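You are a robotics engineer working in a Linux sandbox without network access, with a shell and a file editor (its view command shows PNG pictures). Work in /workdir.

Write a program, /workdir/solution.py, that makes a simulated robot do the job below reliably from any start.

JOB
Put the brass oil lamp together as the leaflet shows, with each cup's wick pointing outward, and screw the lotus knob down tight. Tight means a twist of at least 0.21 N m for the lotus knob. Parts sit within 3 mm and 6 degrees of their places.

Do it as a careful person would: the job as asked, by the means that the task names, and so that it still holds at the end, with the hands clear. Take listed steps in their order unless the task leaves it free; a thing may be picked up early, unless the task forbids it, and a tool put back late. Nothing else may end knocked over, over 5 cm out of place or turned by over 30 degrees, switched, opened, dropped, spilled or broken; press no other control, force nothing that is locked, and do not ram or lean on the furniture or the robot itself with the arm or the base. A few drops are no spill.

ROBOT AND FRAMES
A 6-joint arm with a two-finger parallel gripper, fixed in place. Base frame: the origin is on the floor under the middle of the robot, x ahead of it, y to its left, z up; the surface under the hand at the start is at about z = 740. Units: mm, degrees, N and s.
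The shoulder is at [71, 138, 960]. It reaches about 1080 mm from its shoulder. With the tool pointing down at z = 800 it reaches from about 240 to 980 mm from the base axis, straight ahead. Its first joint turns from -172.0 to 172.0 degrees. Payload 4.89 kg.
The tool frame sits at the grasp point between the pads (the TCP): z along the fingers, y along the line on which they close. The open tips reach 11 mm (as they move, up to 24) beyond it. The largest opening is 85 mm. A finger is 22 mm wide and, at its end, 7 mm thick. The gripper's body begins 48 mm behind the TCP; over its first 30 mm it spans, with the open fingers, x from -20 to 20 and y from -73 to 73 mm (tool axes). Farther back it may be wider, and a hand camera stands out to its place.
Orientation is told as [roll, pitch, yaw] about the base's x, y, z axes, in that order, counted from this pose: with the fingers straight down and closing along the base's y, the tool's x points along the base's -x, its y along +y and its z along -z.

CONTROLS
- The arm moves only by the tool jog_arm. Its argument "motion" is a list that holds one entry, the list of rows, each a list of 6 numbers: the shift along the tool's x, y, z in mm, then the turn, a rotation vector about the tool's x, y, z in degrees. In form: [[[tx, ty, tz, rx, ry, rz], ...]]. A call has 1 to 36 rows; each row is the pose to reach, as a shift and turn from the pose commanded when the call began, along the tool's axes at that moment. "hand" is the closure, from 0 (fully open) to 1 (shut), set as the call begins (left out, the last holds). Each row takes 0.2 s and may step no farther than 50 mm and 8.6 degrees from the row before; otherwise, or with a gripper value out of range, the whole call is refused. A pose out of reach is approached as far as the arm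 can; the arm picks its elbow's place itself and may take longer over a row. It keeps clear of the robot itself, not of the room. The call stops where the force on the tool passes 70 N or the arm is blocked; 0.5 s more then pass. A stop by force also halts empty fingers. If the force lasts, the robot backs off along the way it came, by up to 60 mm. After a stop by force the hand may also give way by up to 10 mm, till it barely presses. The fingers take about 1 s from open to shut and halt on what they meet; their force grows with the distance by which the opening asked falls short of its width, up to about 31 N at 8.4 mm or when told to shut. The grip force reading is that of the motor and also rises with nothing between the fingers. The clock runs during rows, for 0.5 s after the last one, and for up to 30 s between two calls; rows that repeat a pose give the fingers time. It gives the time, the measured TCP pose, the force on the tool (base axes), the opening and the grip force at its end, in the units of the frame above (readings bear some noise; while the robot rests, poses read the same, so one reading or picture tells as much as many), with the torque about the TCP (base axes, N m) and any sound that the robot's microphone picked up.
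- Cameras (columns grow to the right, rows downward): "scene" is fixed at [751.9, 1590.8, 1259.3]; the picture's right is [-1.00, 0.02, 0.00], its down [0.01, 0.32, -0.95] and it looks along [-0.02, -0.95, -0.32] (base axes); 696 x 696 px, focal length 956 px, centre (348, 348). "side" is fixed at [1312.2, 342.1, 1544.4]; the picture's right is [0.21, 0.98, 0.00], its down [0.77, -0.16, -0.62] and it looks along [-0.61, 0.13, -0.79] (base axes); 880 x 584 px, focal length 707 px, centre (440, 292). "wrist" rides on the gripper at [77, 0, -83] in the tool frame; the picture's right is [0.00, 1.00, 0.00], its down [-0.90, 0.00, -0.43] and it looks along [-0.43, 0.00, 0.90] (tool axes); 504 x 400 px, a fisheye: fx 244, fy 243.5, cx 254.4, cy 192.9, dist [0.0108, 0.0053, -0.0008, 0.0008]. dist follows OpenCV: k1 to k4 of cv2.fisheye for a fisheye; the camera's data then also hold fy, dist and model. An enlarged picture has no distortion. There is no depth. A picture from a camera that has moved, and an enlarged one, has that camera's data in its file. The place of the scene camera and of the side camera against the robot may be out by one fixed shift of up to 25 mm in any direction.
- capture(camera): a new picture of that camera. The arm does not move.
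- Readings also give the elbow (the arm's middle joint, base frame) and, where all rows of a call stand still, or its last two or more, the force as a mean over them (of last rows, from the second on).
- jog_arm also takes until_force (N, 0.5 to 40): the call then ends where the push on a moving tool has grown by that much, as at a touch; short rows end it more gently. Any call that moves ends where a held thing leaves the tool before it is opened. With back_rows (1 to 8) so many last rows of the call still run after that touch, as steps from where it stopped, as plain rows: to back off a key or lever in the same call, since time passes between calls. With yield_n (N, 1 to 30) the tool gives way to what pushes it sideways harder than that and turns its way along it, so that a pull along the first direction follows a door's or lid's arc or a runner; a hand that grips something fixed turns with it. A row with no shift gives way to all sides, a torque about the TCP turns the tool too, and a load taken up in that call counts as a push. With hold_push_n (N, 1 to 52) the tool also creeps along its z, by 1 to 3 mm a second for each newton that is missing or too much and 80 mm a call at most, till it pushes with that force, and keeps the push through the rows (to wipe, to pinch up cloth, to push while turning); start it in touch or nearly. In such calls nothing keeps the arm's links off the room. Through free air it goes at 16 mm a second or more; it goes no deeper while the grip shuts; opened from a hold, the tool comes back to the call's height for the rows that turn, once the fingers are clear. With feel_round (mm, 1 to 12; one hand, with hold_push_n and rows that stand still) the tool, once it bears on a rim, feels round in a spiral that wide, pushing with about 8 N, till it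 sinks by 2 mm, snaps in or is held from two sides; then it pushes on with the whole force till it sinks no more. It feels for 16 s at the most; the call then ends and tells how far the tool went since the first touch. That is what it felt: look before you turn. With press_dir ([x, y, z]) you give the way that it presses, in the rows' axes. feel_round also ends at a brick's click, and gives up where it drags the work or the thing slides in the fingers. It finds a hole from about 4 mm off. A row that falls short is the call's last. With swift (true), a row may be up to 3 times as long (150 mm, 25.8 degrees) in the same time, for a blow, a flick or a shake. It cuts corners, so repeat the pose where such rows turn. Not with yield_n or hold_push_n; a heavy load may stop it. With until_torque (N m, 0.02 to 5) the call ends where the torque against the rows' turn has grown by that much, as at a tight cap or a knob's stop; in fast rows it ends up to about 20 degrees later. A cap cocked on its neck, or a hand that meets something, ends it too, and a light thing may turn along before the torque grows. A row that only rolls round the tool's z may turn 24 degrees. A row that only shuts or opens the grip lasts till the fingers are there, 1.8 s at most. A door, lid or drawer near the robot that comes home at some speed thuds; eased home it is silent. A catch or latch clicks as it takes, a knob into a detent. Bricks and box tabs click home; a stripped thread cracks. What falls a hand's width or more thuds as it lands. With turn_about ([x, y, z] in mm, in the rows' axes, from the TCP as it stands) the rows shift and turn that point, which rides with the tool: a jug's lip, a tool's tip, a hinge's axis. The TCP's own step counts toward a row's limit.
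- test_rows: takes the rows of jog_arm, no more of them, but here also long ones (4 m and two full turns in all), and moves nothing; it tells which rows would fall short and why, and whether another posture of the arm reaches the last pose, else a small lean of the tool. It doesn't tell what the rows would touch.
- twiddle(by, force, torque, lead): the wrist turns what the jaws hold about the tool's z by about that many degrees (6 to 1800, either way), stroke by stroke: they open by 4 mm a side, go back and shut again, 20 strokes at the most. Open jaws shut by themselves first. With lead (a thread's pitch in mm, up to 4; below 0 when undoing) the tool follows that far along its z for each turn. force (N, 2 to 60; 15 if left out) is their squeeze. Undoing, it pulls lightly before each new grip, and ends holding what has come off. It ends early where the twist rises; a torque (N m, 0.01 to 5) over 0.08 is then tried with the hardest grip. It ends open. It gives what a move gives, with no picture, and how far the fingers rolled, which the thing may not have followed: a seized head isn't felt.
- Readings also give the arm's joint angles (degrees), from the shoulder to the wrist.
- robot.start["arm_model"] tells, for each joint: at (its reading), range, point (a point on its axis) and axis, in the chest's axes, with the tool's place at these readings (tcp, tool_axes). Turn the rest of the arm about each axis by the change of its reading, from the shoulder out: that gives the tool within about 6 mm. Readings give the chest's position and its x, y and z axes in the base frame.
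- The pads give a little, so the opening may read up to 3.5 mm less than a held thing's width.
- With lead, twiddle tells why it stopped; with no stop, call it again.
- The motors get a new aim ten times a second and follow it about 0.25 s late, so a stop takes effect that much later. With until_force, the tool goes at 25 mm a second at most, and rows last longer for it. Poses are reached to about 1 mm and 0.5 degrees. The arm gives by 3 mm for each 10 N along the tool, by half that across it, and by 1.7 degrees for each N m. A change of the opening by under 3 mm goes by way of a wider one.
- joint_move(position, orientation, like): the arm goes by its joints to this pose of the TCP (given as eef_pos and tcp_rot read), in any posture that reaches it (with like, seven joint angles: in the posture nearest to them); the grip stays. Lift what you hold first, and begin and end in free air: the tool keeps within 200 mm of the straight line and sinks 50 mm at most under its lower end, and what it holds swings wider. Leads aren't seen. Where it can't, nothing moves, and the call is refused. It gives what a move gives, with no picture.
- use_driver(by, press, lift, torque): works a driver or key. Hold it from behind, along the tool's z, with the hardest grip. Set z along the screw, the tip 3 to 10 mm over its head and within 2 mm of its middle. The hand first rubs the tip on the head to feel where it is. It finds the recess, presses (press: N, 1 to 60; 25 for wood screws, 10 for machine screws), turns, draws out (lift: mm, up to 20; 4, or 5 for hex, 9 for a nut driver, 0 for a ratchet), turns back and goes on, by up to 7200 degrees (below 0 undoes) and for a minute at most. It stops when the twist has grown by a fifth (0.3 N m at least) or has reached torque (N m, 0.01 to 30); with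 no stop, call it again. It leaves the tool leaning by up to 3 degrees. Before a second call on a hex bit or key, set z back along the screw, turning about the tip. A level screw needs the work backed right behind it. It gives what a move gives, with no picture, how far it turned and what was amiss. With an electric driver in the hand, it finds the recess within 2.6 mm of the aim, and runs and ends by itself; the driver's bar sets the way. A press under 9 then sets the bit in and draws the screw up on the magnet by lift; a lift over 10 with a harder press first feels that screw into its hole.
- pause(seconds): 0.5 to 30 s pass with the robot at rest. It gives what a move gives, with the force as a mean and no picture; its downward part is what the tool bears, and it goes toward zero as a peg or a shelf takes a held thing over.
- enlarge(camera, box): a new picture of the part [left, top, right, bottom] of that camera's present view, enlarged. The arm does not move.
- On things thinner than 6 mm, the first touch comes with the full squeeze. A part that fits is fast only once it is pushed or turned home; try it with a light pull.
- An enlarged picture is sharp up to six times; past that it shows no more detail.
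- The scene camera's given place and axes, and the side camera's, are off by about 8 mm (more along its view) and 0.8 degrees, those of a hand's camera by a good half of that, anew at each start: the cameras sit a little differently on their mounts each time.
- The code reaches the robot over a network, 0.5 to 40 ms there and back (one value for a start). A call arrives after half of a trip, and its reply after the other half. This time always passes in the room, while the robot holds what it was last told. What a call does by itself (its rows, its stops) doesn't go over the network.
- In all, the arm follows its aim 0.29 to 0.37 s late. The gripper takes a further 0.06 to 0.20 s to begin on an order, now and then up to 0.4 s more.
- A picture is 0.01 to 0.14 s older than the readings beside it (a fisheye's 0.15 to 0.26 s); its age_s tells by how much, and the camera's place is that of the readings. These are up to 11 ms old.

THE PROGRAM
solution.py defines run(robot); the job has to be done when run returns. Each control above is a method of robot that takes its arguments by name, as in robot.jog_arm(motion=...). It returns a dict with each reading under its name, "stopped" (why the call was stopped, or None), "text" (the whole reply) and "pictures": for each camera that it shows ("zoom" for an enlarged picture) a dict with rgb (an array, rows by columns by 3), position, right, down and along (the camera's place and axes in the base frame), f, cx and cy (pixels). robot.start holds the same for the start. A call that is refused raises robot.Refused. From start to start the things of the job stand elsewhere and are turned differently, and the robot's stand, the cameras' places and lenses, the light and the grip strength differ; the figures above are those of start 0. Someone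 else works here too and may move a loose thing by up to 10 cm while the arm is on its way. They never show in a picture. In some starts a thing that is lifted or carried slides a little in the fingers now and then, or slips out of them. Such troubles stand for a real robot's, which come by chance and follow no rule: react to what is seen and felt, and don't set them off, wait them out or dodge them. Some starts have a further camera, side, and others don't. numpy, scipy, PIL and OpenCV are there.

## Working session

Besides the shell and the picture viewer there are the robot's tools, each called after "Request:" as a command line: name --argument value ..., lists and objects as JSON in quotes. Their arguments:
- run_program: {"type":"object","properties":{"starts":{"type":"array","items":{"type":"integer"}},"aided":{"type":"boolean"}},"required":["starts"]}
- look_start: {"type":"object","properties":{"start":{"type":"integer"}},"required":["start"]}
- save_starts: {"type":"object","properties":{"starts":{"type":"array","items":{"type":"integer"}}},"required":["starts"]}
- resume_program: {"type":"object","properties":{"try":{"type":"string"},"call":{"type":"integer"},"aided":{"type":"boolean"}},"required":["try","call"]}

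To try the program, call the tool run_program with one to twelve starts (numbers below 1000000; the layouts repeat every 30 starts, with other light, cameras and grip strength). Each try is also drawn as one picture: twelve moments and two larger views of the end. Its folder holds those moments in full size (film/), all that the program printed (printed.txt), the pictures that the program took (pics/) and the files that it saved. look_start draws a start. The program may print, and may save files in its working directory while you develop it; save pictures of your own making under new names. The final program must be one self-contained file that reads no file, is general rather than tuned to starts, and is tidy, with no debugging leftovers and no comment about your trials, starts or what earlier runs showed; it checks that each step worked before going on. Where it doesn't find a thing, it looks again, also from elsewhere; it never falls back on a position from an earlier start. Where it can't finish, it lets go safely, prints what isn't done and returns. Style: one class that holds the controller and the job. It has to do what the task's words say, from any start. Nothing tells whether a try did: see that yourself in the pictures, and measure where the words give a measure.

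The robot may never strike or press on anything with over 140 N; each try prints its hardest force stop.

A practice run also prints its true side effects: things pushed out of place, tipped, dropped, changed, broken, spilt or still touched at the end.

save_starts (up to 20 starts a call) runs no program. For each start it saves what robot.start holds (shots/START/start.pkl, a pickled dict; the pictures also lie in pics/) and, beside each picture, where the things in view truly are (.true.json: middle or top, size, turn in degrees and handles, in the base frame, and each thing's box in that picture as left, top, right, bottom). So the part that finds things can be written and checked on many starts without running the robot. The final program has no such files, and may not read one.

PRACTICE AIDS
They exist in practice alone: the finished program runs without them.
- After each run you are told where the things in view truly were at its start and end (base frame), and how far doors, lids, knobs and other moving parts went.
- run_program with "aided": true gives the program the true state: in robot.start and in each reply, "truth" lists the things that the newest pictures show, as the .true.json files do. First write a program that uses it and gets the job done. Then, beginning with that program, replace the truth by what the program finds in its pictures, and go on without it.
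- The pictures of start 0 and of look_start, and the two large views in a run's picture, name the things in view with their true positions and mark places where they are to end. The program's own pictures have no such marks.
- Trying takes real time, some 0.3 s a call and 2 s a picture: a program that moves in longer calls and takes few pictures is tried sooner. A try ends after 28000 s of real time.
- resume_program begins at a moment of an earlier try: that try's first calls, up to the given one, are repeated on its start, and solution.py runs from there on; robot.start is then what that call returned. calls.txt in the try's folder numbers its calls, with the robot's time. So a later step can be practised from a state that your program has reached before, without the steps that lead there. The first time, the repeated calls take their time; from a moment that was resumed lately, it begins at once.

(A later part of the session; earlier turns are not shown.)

View /workdir/v/a.png

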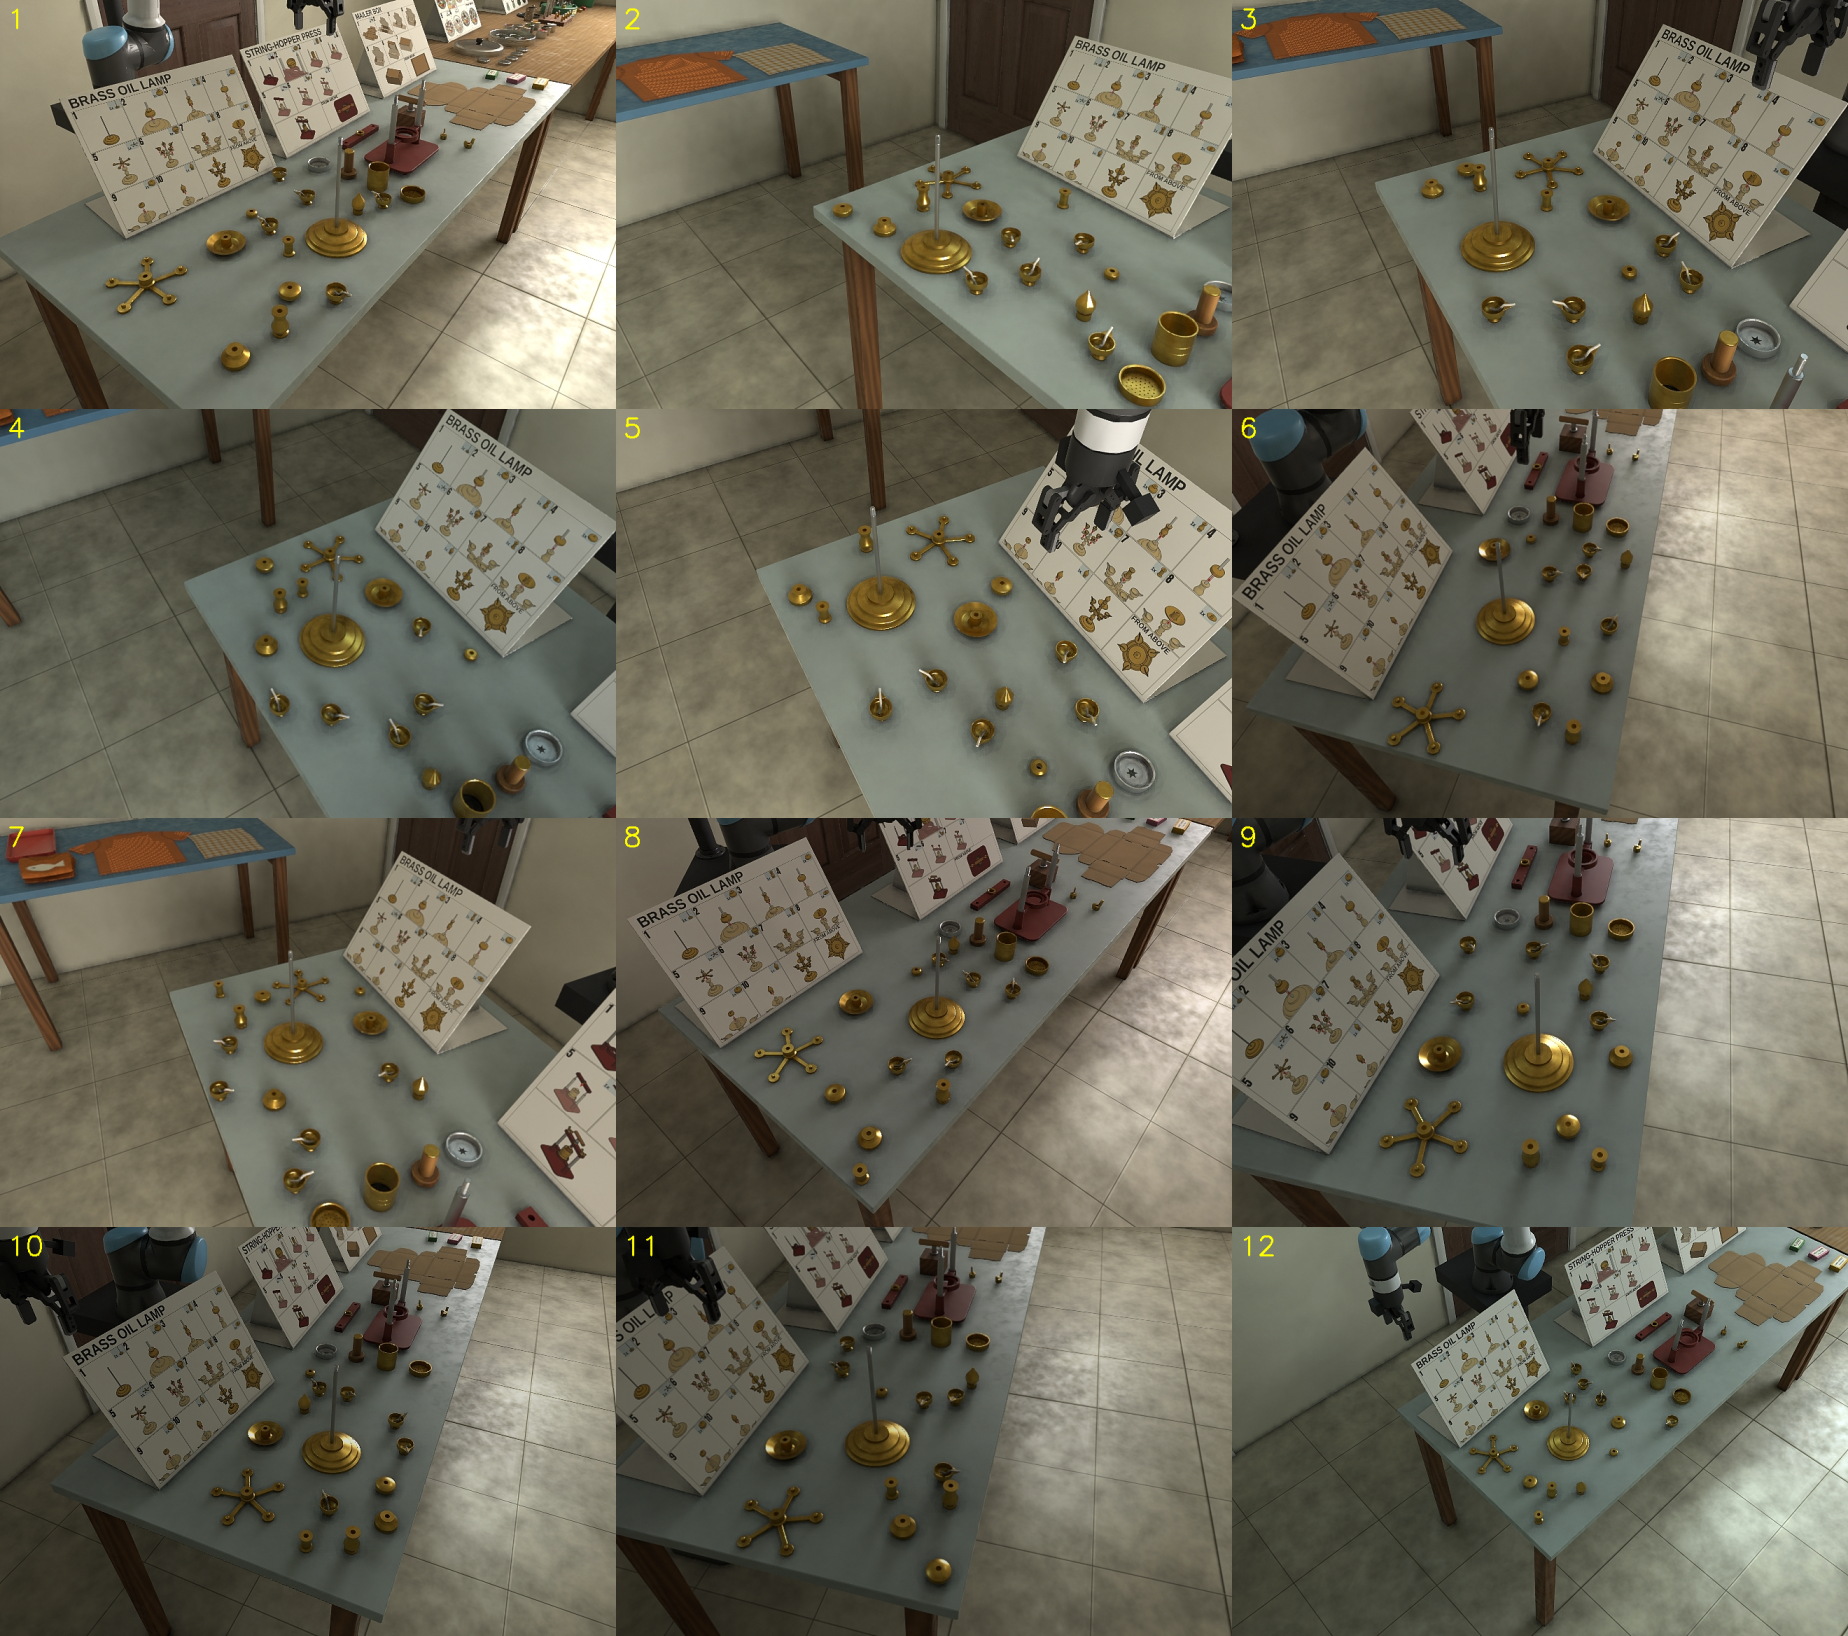

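View /workdir/v/b.png

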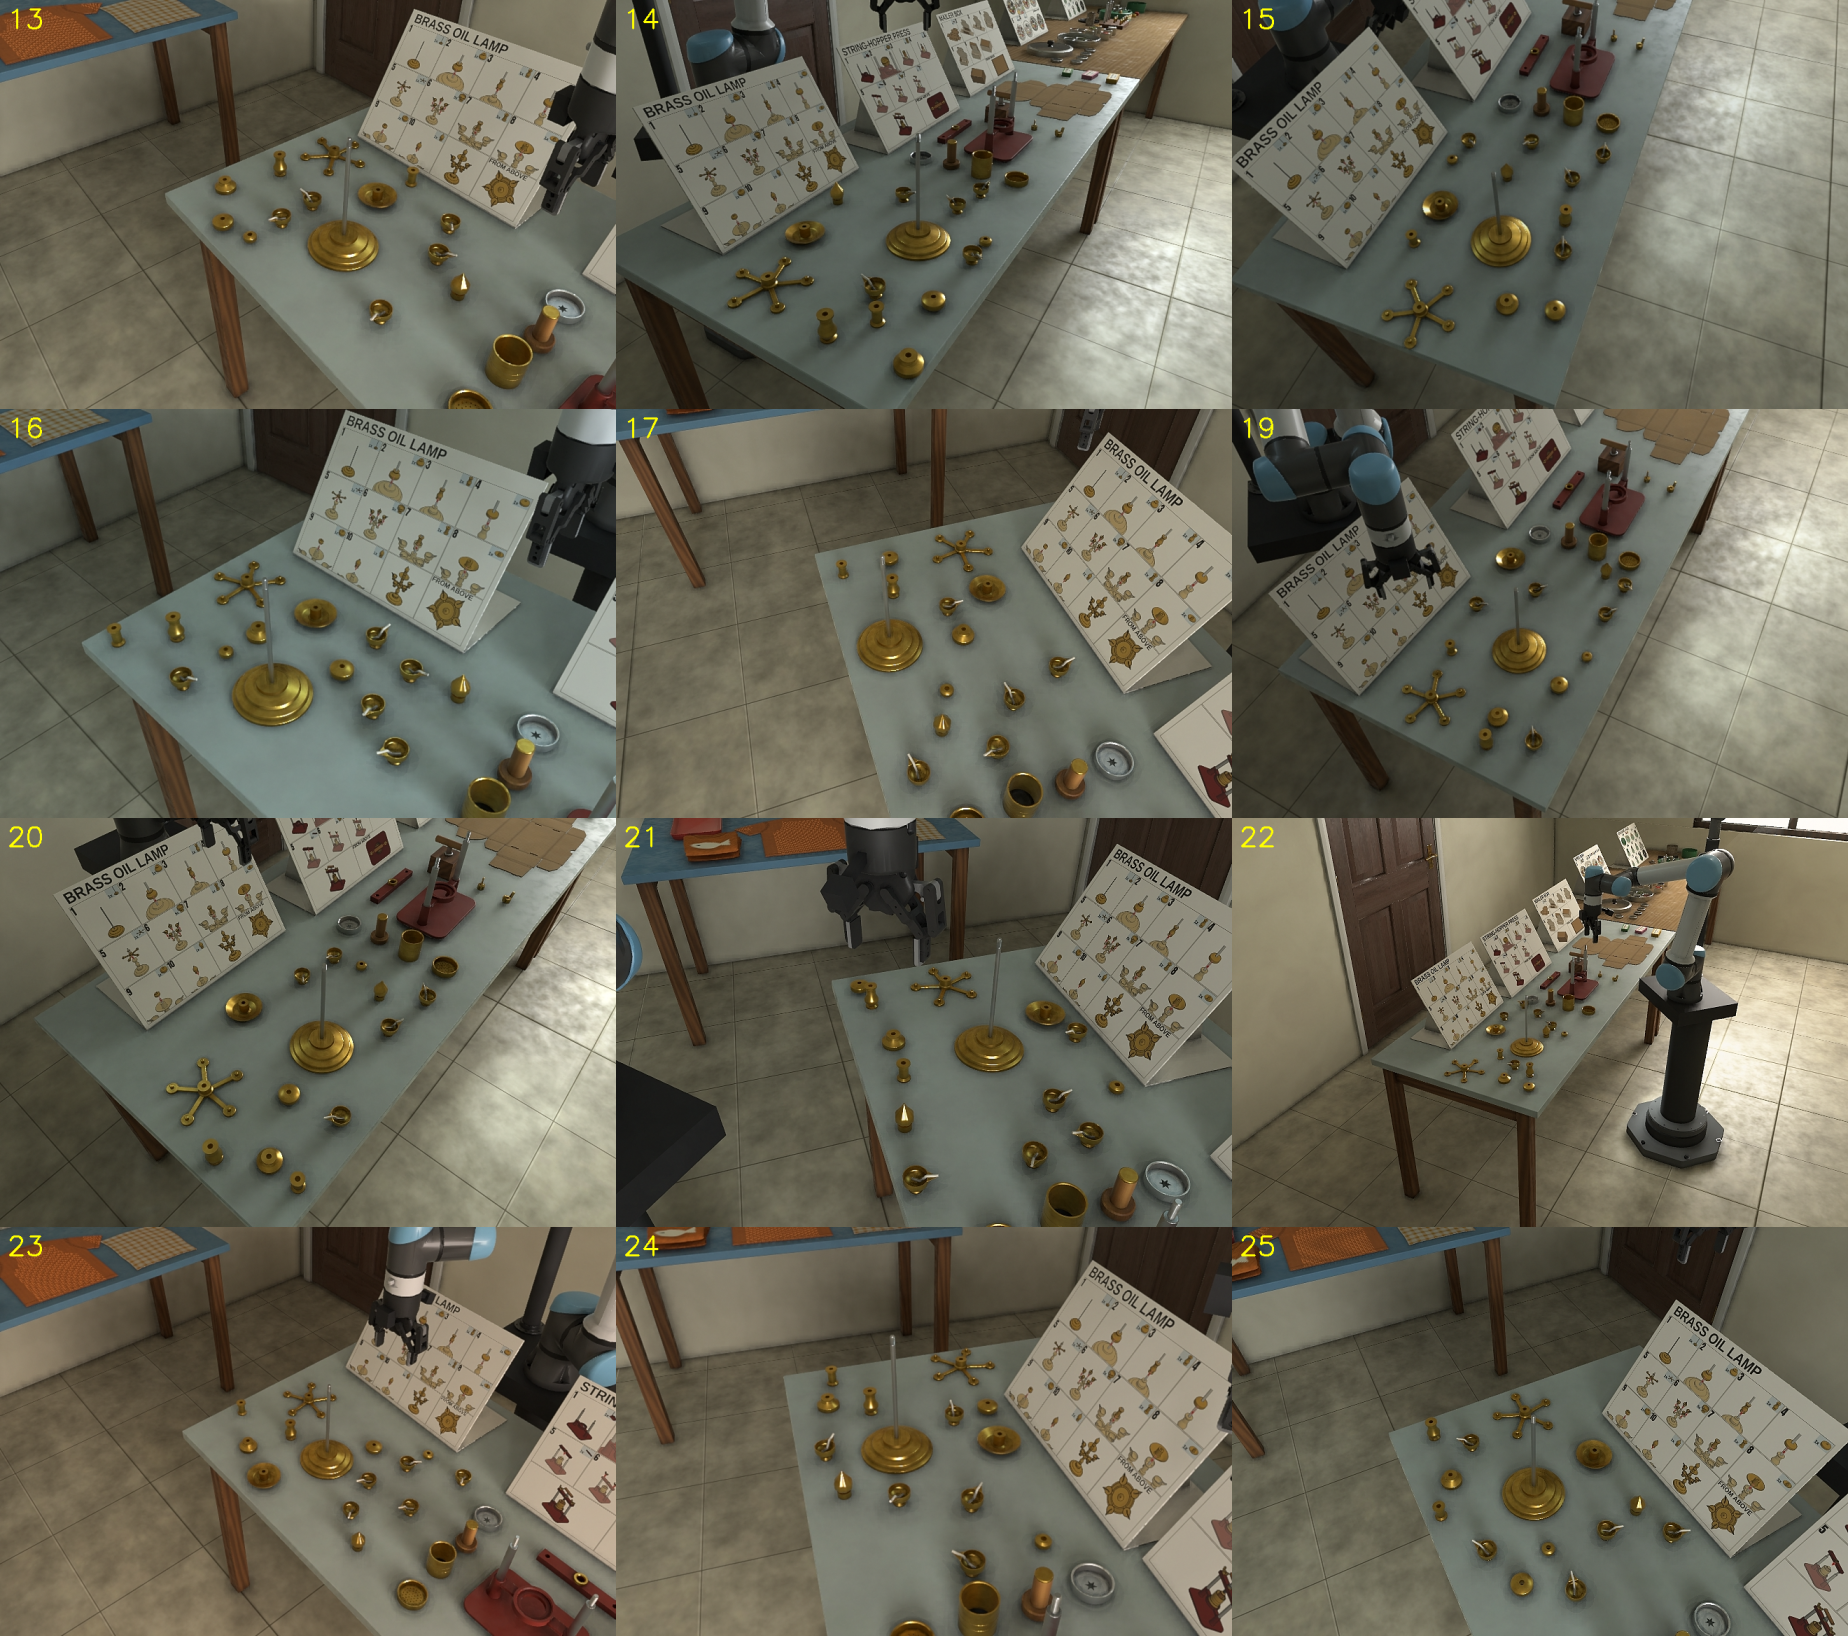

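View /workdir/v/c.png

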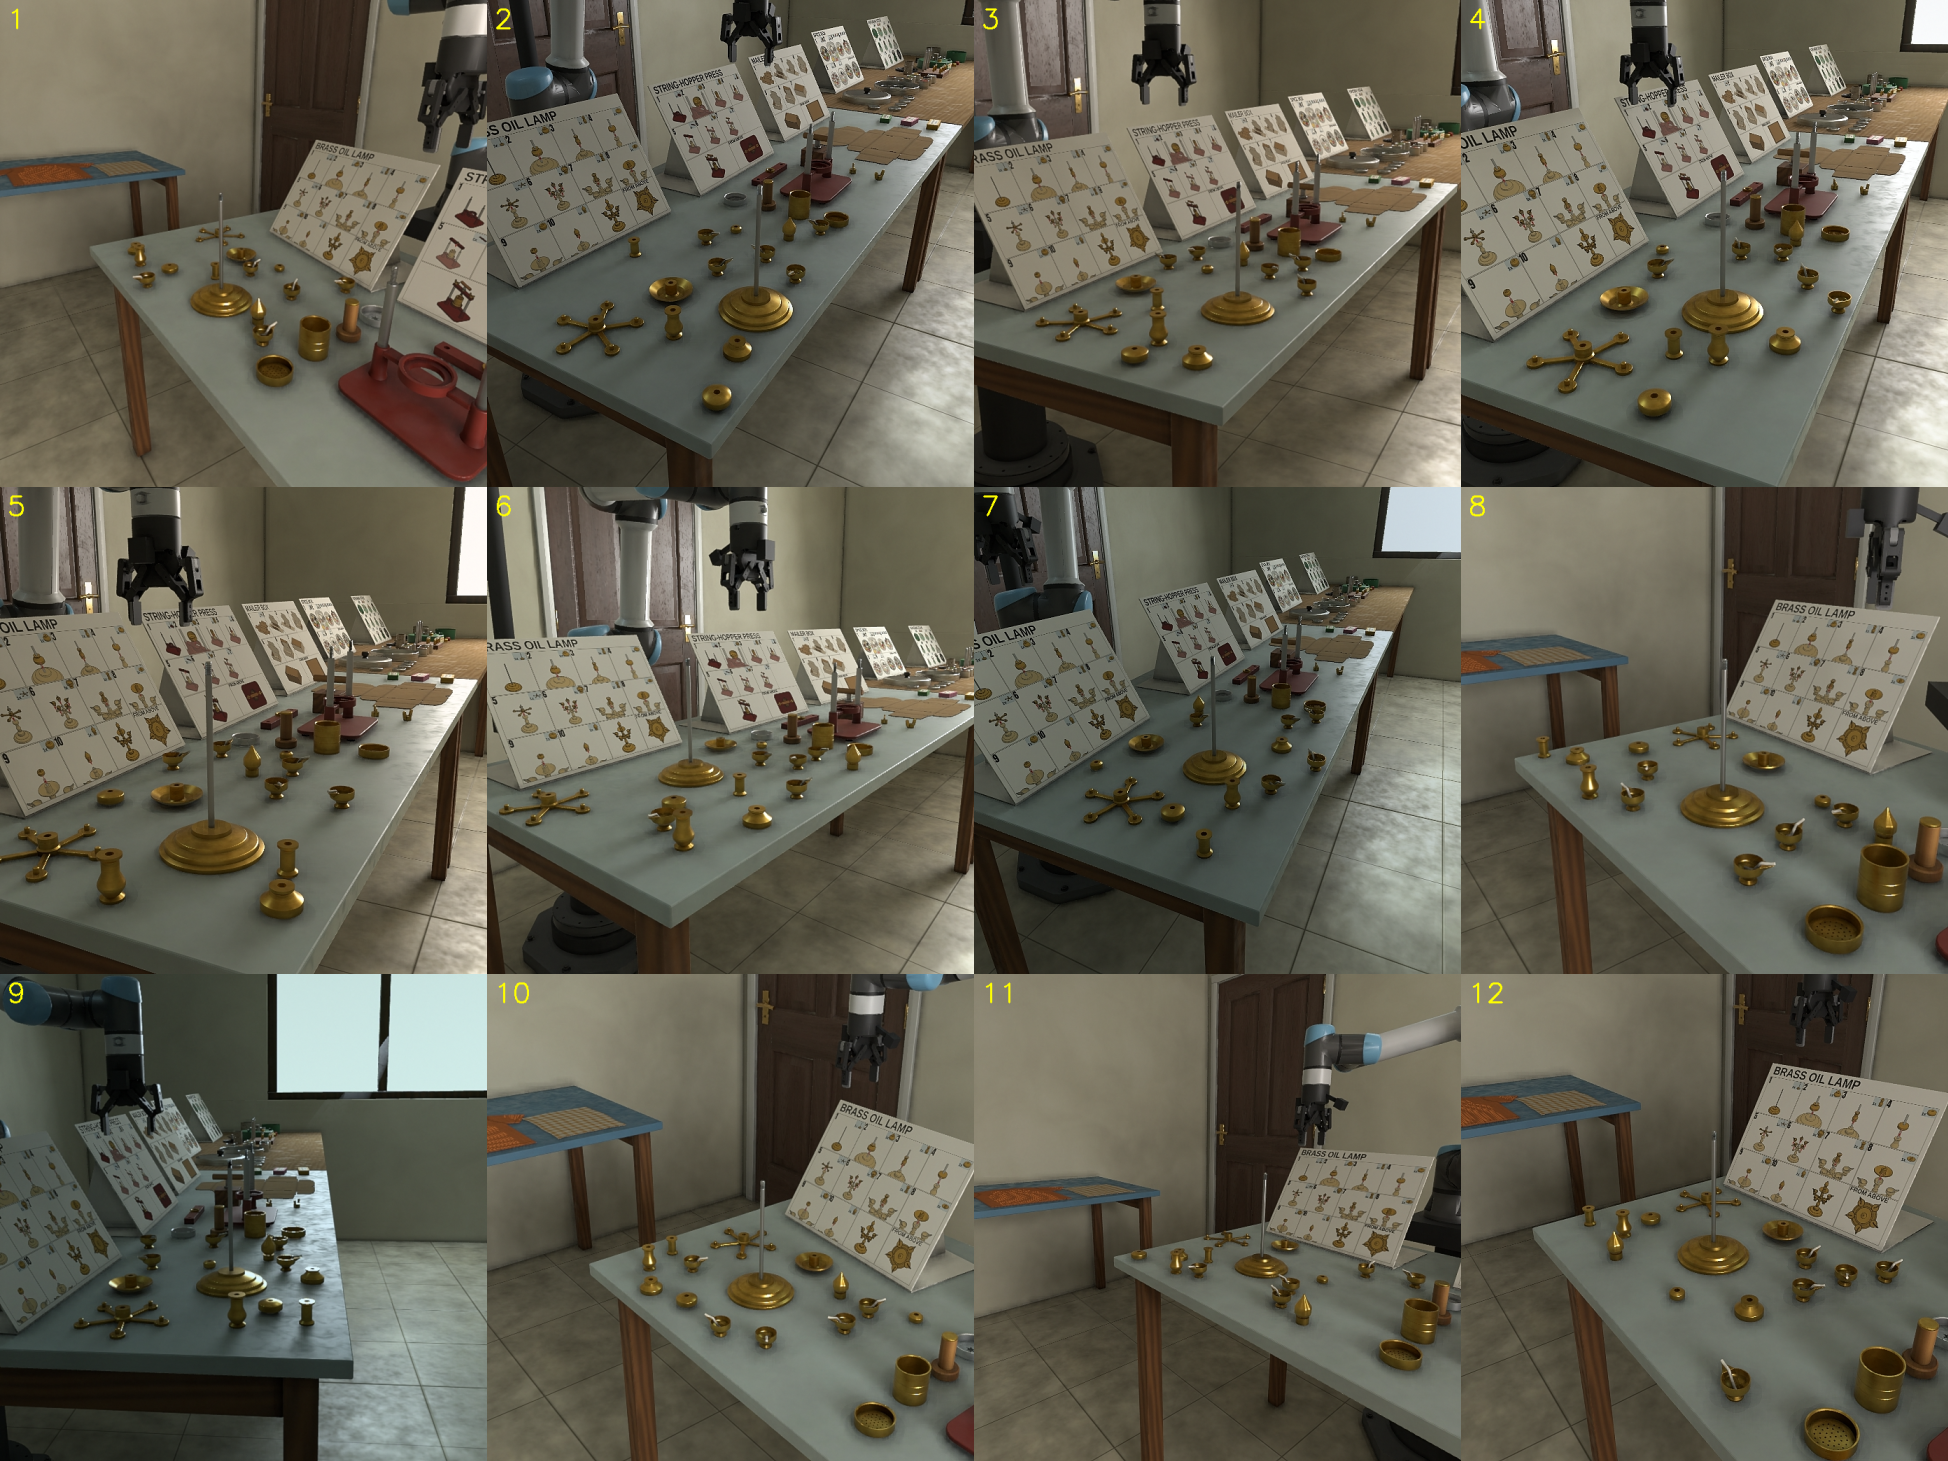

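```bash
cd /workdir; cat > solution.py <<'E'
import numpy as np, cv2
def run(robot):
    print(robot.start.keys())
    T=robot.start['truth']
    print(type(T), T if not isinstance(T,(list,dict)) else '')
    print(T)
    for i,b in enumerate([[0,0,180,180],[150,0,350,200],[0,150,190,350],[150,130,350,330]]):
        r=robot.enlarge(camera='side',box=b)
    print(r['text'])
    print({k:(v.shape if hasattr(v,'shape') else v) for k,v in r['pictures']['zoom'].items()})
    for b in [[360,170,520,330],[500,170,660,330],[350,280,500,430],[470,280,620,430],[110,340,260,490],[230,360,380,510],[350,400,500,550]]:
        r=robot.enlarge(camera='scene',box=b)
    for b in [[270,390,440,550],[350,270,510,400],[260,140,460,320],[470,190,610,300]]:
        r=robot.enlarge(camera='side',box=b)
    r=robot.enlarge(camera='wrist',box=[330,80,490,280])
    print(r['text'])
    print({k:(v.shape if hasattr(v,'shape') else v) for k,v in r['pictures']['zoom'].items()})
    r=robot.jog_arm(motion=[[[0,0,-20,0,0,0]]])
    print(r['text']); print(r.keys()); print(r['pictures'].keys())
E
```

```text
(no output)
```

Request:
run_program --starts '[0]' --aided true

```text
start 0: the program ran to its end; ended at 2 s after 17 calls; force stops 0; side effects: none; picture: runs/003_start0/film.png
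truly, at the start (base frame, mm): lamp foot middle [662.0, 423.0, 855.0], turned 135.0 degrees; bell collar middle [788.0, 383.0, 752.0], turned 50.0 degrees; long stem middle [846.0, 442.0, 765.0], turned 158.0 degrees; wide ring middle [661.0, 263.0, 749.0], turned -11.0 degrees; five-armed carrier middle [915.0, 317.0, 751.0], turned -132.0 degrees; short stem middle [1025.0, 357.0, 758.0], turned -47.0 degrees; top bowl middle [551.0, 334.0, 753.0], turned -21.0 degrees; small bead middle [468.0, 522.0, 747.0], turned -124.0 degrees; oil cup middle [800.0, 509.0, 754.0], turned 150.0 degrees; oil cup middle [622.0, 693.0, 754.0], turned 120.0 degrees; oil cup middle [697.0, 562.0, 754.0], turned -160.0 degrees; oil cup middle [571.0, 491.0, 754.0], turned 169.0 degrees; oil cup middle [642.0, 600.0, 754.0], turned 48.0 degrees; lotus knob middle [725.0, 495.0, 766.0], turned -125.0 degrees; leaflet middle [501.0, 149.0, 873.0], turned 134.0 degrees
truly, at the end (base frame, mm): lamp foot middle [662.0, 423.0, 855.0], turned 135.0 degrees; bell collar middle [788.0, 383.0, 752.0], turned 50.0 degrees; long stem middle [846.0, 442.0, 765.0], turned 158.0 degrees; wide ring middle [661.0, 263.0, 749.0], turned -11.0 degrees; five-armed carrier middle [915.0, 317.0, 751.0], turned -132.0 degrees; short stem middle [1025.0, 357.0, 758.0], turned -47.0 degrees; top bowl middle [551.0, 334.0, 753.0], turned -21.0 degrees; small bead middle [468.0, 522.0, 747.0], turned -124.0 degrees; oil cup middle [800.0, 509.0, 754.0], turned 150.0 degrees; oil cup middle [622.0, 693.0, 754.0], turned 120.0 degrees; oil cup middle [697.0, 562.0, 754.0], turned -160.0 degrees; oil cup middle [571.0, 491.0, 754.0], turned 169.0 degrees; oil cup middle [642.0, 600.0, 754.0], turned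 48.0 degrees; lotus knob middle [725.0, 495.0, 766.0], turned -125.0 degrees; leaflet middle [501.0, 149.0, 873.0], turned 134.0 degrees
, 139.0, 22.0], 'yaw': -132.0, 'tilt': 0, 'foot_top_z': [740.0, 762.0]}, {'name': 'short stem', 'centre': [1025.0, 357.0, 758.0], 'size': [24.0, 24.0, 36.0], 'yaw': -47.0, 'tilt': 0, 'foot_top_z': [740.0, 776.0]}, {'name': 'top bowl', 'centre': [551.0, 334.0, 753.0], 'size': [78.0, 78.0, 26.0], 'yaw': -21.0, 'tilt': 0, 'foot_top_z': [740.0, 766.0]}, {'name': 'small bead', 'centre': [468.0, 522.0, 747.0], 'size': [25.0, 25.0, 14.0], 'yaw': -124.0, 'tilt': 0, 'foot_top_z': [740.0, 754.0]}, {'name': 'oil cup', 'centre': [800.0, 509.0, 754.0], 'size': [49.0, 36.0, 28.0], 'yaw': 150.0, 'tilt': 0, 'foot_top_z': [740.0, 767.0]}, {'name': 'oil cup', 'centre': [622.0, 693.0, 754.0], 'size': [49.0, 36.0, 28.0], 'yaw': 120.0, 'tilt': 0, 'foot_top_z': [740.0, 767.0]}, {'name': 'oil cup', 'centre': [697.0, 562.0, 754.0], 'size': [49.0, 36.0, 28.0], 'yaw': -160.0, 'tilt': 0, 'foot_top_z': [740.0, 767.0]}, {'name': 'oil cup', 'centre': [571.0, 491.0, 754.0], 'size': [49.0, 36.0, 28.0], 'yaw': 169.0, 'tilt': 0, 'foot_top_z': [740.0, 767.0]}, {'name': 'oil cup', 'centre': [642.0, 600.0, 754.0], 'size': [49.0, 36.0, 28.0], 'yaw': 48.0, 'tilt': 0, 'foot_top_z': [740.0, 767.0]}, {'name': 'lotus knob', 'centre': [725.0, 495.0, 766.0], 'size': [29.0, 29.0, 53.0], 'yaw': -125.0, 'tilt': 0, 'foot_top_z': [740.0, 793.0]}, {'name': 'leaflet', 'centre': [501.0, 149.0, 873.0], 'size': [420.0, 193.0, 265.0], 'yaw': 134.0, 'tilt': 0, 'foot_top_z': [740.0, 1005.0]}]
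2.92 times; it has an f, cx and cy of its own
{'position': (3,), 'right': (3,), 'down': (3,), 'along': (3,), 'f': 2063.3, 'cx': 994.8, 'cy': 473.0, 'age_s': 0.048, 'rgb': (584, 880, 3)}
1.57 times; it has an f, cx and cy of its own
{'position': (3,), 'right': (3,), 'down': (3,), 'along': (3,), 'f': 383.6, 'cx': -112.2, 'cy': 290.3, 'age_s': 0.212, 'rgb': (504, 504, 3)}
clock: 1.6
eef_pos: [565.8, 93.7, 1116.6]
tcp_rot: [0.0, 0.0, 0.0]
wrist_force: [0.6, 0.4, 0.4]
wrist_torque: [0.03, -0.02, 0.02]
gripper_width: 85.2
grasp_force: 0.0
joint angles: [-4.6, 0.7, 0.0, 93.1, 93.9, 90.0, -4.7]
elbow: [68.8, 7.0, 1384.9]
joints allow a turn about the tool's z of: [180.0, -170.0]
chest position: [0.0, 0.1, 960.0]
chest axes: [[1.0, 0.0, 0.0], [0.0, 1.0, 0.0], [0.0, 0.0, 1.0]]
dict_keys(['stopped', 'text', 'clock', 'eef_pos', 'tcp_rot', 'wrist_force', 'wrist_torque', 'gripper_width', 'grasp_force', 'joint angles', 'elbow', "joints allow a turn about the tool's z of", 'chest position', 'chest axes', 'truth', 'pictures'])
dict_keys([])
```

```bash
cd /workdir; ls -R runs/003_start0 | head -70; cat runs/003_start0/calls.txt; head -c 1200 runs/003_start0/printed.txt
```

```text
runs/003_start0:
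calls.txt
film
film.png
pics
printed.txt
solution.py

runs/003_start0/film:
00_0s.png
01_0s.png
02_0s.png
03_0s.png
04_0s.png
05_0s.png
06_2s.png
07_2s.png
08_2s.png
09_2s.png
10_2s.png
11_2s.png

runs/003_start0/pics:
000_scene.json
000_scene.png
000_side.json
000_side.png
000_wrist.json
000_wrist.png
001_zoom.json
001_zoom.png
002_zoom.json
002_zoom.png
003_zoom.json
003_zoom.png
004_zoom.json
004_zoom.png
005_zoom.json
005_zoom.png
006_zoom.json
006_zoom.png
007_zoom.json
007_zoom.png
008_zoom.json
008_zoom.png
009_zoom.json
009_zoom.png
010_zoom.json
010_zoom.png
011_zoom.json
011_zoom.png
012_zoom.json
012_zoom.png
013_zoom.json
013_zoom.png
014_zoom.json
014_zoom.png
015_zoom.json
015_zoom.png
016_zoom.json
016_zoom.png
1 0.1 s enlarge
2 0.2 s enlarge
3 0.2 s enlarge
4 0.2 s enlarge
5 0.3 s enlarge
6 0.3 s enlarge
7 0.4 s enlarge
8 0.4 s enlarge
9 0.5 s enlarge
10 0.5 s enlarge
11 0.5 s enlarge
12 0.6 s enlarge
13 0.6 s enlarge
14 0.7 s enlarge
15 0.7 s enlarge
16 0.8 s enlarge
17 1.6 s jog_arm
dict_keys(['stopped', 'text', 'clock', 'eef_pos', 'tcp_rot', 'wrist_force', 'wrist_torque', 'gripper_width', 'grasp_force', 'joint angles', 'elbow', 'chest position', 'chest axes', 'truth', 'pictures', 'arm_model'])
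<class 'list'> 
[{'name': 'lamp foot', 'centre': [662.0, 423.0, 855.0], 'size': [128.0, 128.0, 230.0], 'yaw': 135.0, 'tilt': 0, 'foot_top_z': [740.0, 970.0]}, {'name': 'bell collar', 'centre': [788.0, 383.0, 752.0], 'size': [44.0, 44.0, 24.0], 'yaw': 50.0, 'tilt': 0, 'foot_top_z': [740.0, 764.0]}, {'name': 'long stem', 'centre': [846.0, 442.0, 765.0], 'size': [32.0, 32.0, 50.0], 'yaw': 158.0, 'tilt': 0, 'foot_top_z': [740.0, 790.0]}, {'name': 'wide ring', 'centre': [661.0, 263.0, 749.0], 'size': [40.0, 40.0, 18.0], 'yaw': -11.0, 'tilt': 0, 'foot_top_z': [740.0, 758.0]}, {'name': 'five-armed carrier', 'centre': [915.0, 317.0, 751.0], 'size': [145.0, 139.0, 22.0], 'yaw': -132.0, 'tilt': 0, 'foot_top_z': [740.0, 762.0]}, {'name': 'short stem', 'centre': [1025.0, 357.0, 758.0], 'size': [24.0, 24.0, 36.0], 'yaw': -47.0, 'tilt': 0, 'foot_top_z': [740.0, 776.0]}, {'name': 'top bowl', 'centre': [551.0, 334.0, 753.0], 'size': [78.0, 78.0, 26.0], 'yaw': -21.0, 'tilt': 0, 'foot_to
```

```bash
cd /workdir; cat > tile.py <<'E'
import sys,cv2,numpy as np
out=sys.argv[1]; n=int(sys.argv[2]); sc=float(sys.argv[3])
ims=[cv2.imread(f) for f in sys.argv[4:]]
ims=[cv2.resize(i,None,fx=sc,fy=sc,interpolation=cv2.INTER_AREA if sc<1 else cv2.INTER_CUBIC) for i in ims]
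H=max(i.shape[0] for i in ims); W=max(i.shape[1] for i in ims)
ims=[np.pad(i,((0,H-i.shape[0]),(0,W-i.shape[1]),(0,0))) for i in ims]
for i,f in zip(ims,sys.argv[4:]): cv2.putText(i,f.split('/')[-1][:-4],(4,14),0,0.45,(0,255,255),1)
while len(ims)%n: ims.append(ims[0]*0)
cv2.imwrite(out,np.vstack([np.hstack(ims[i:i+n]) for i in range(0,len(ims),n)]))
E
P=runs/003_start0/pics; python3 tile.py v/a.png 2 1 $P/00[5678]_zoom.png;  python3 tile.py v/b.png 3 0.9 $P/009_zoom.png $P/01[0-4]_zoom.png
```

```text
(no output)
```

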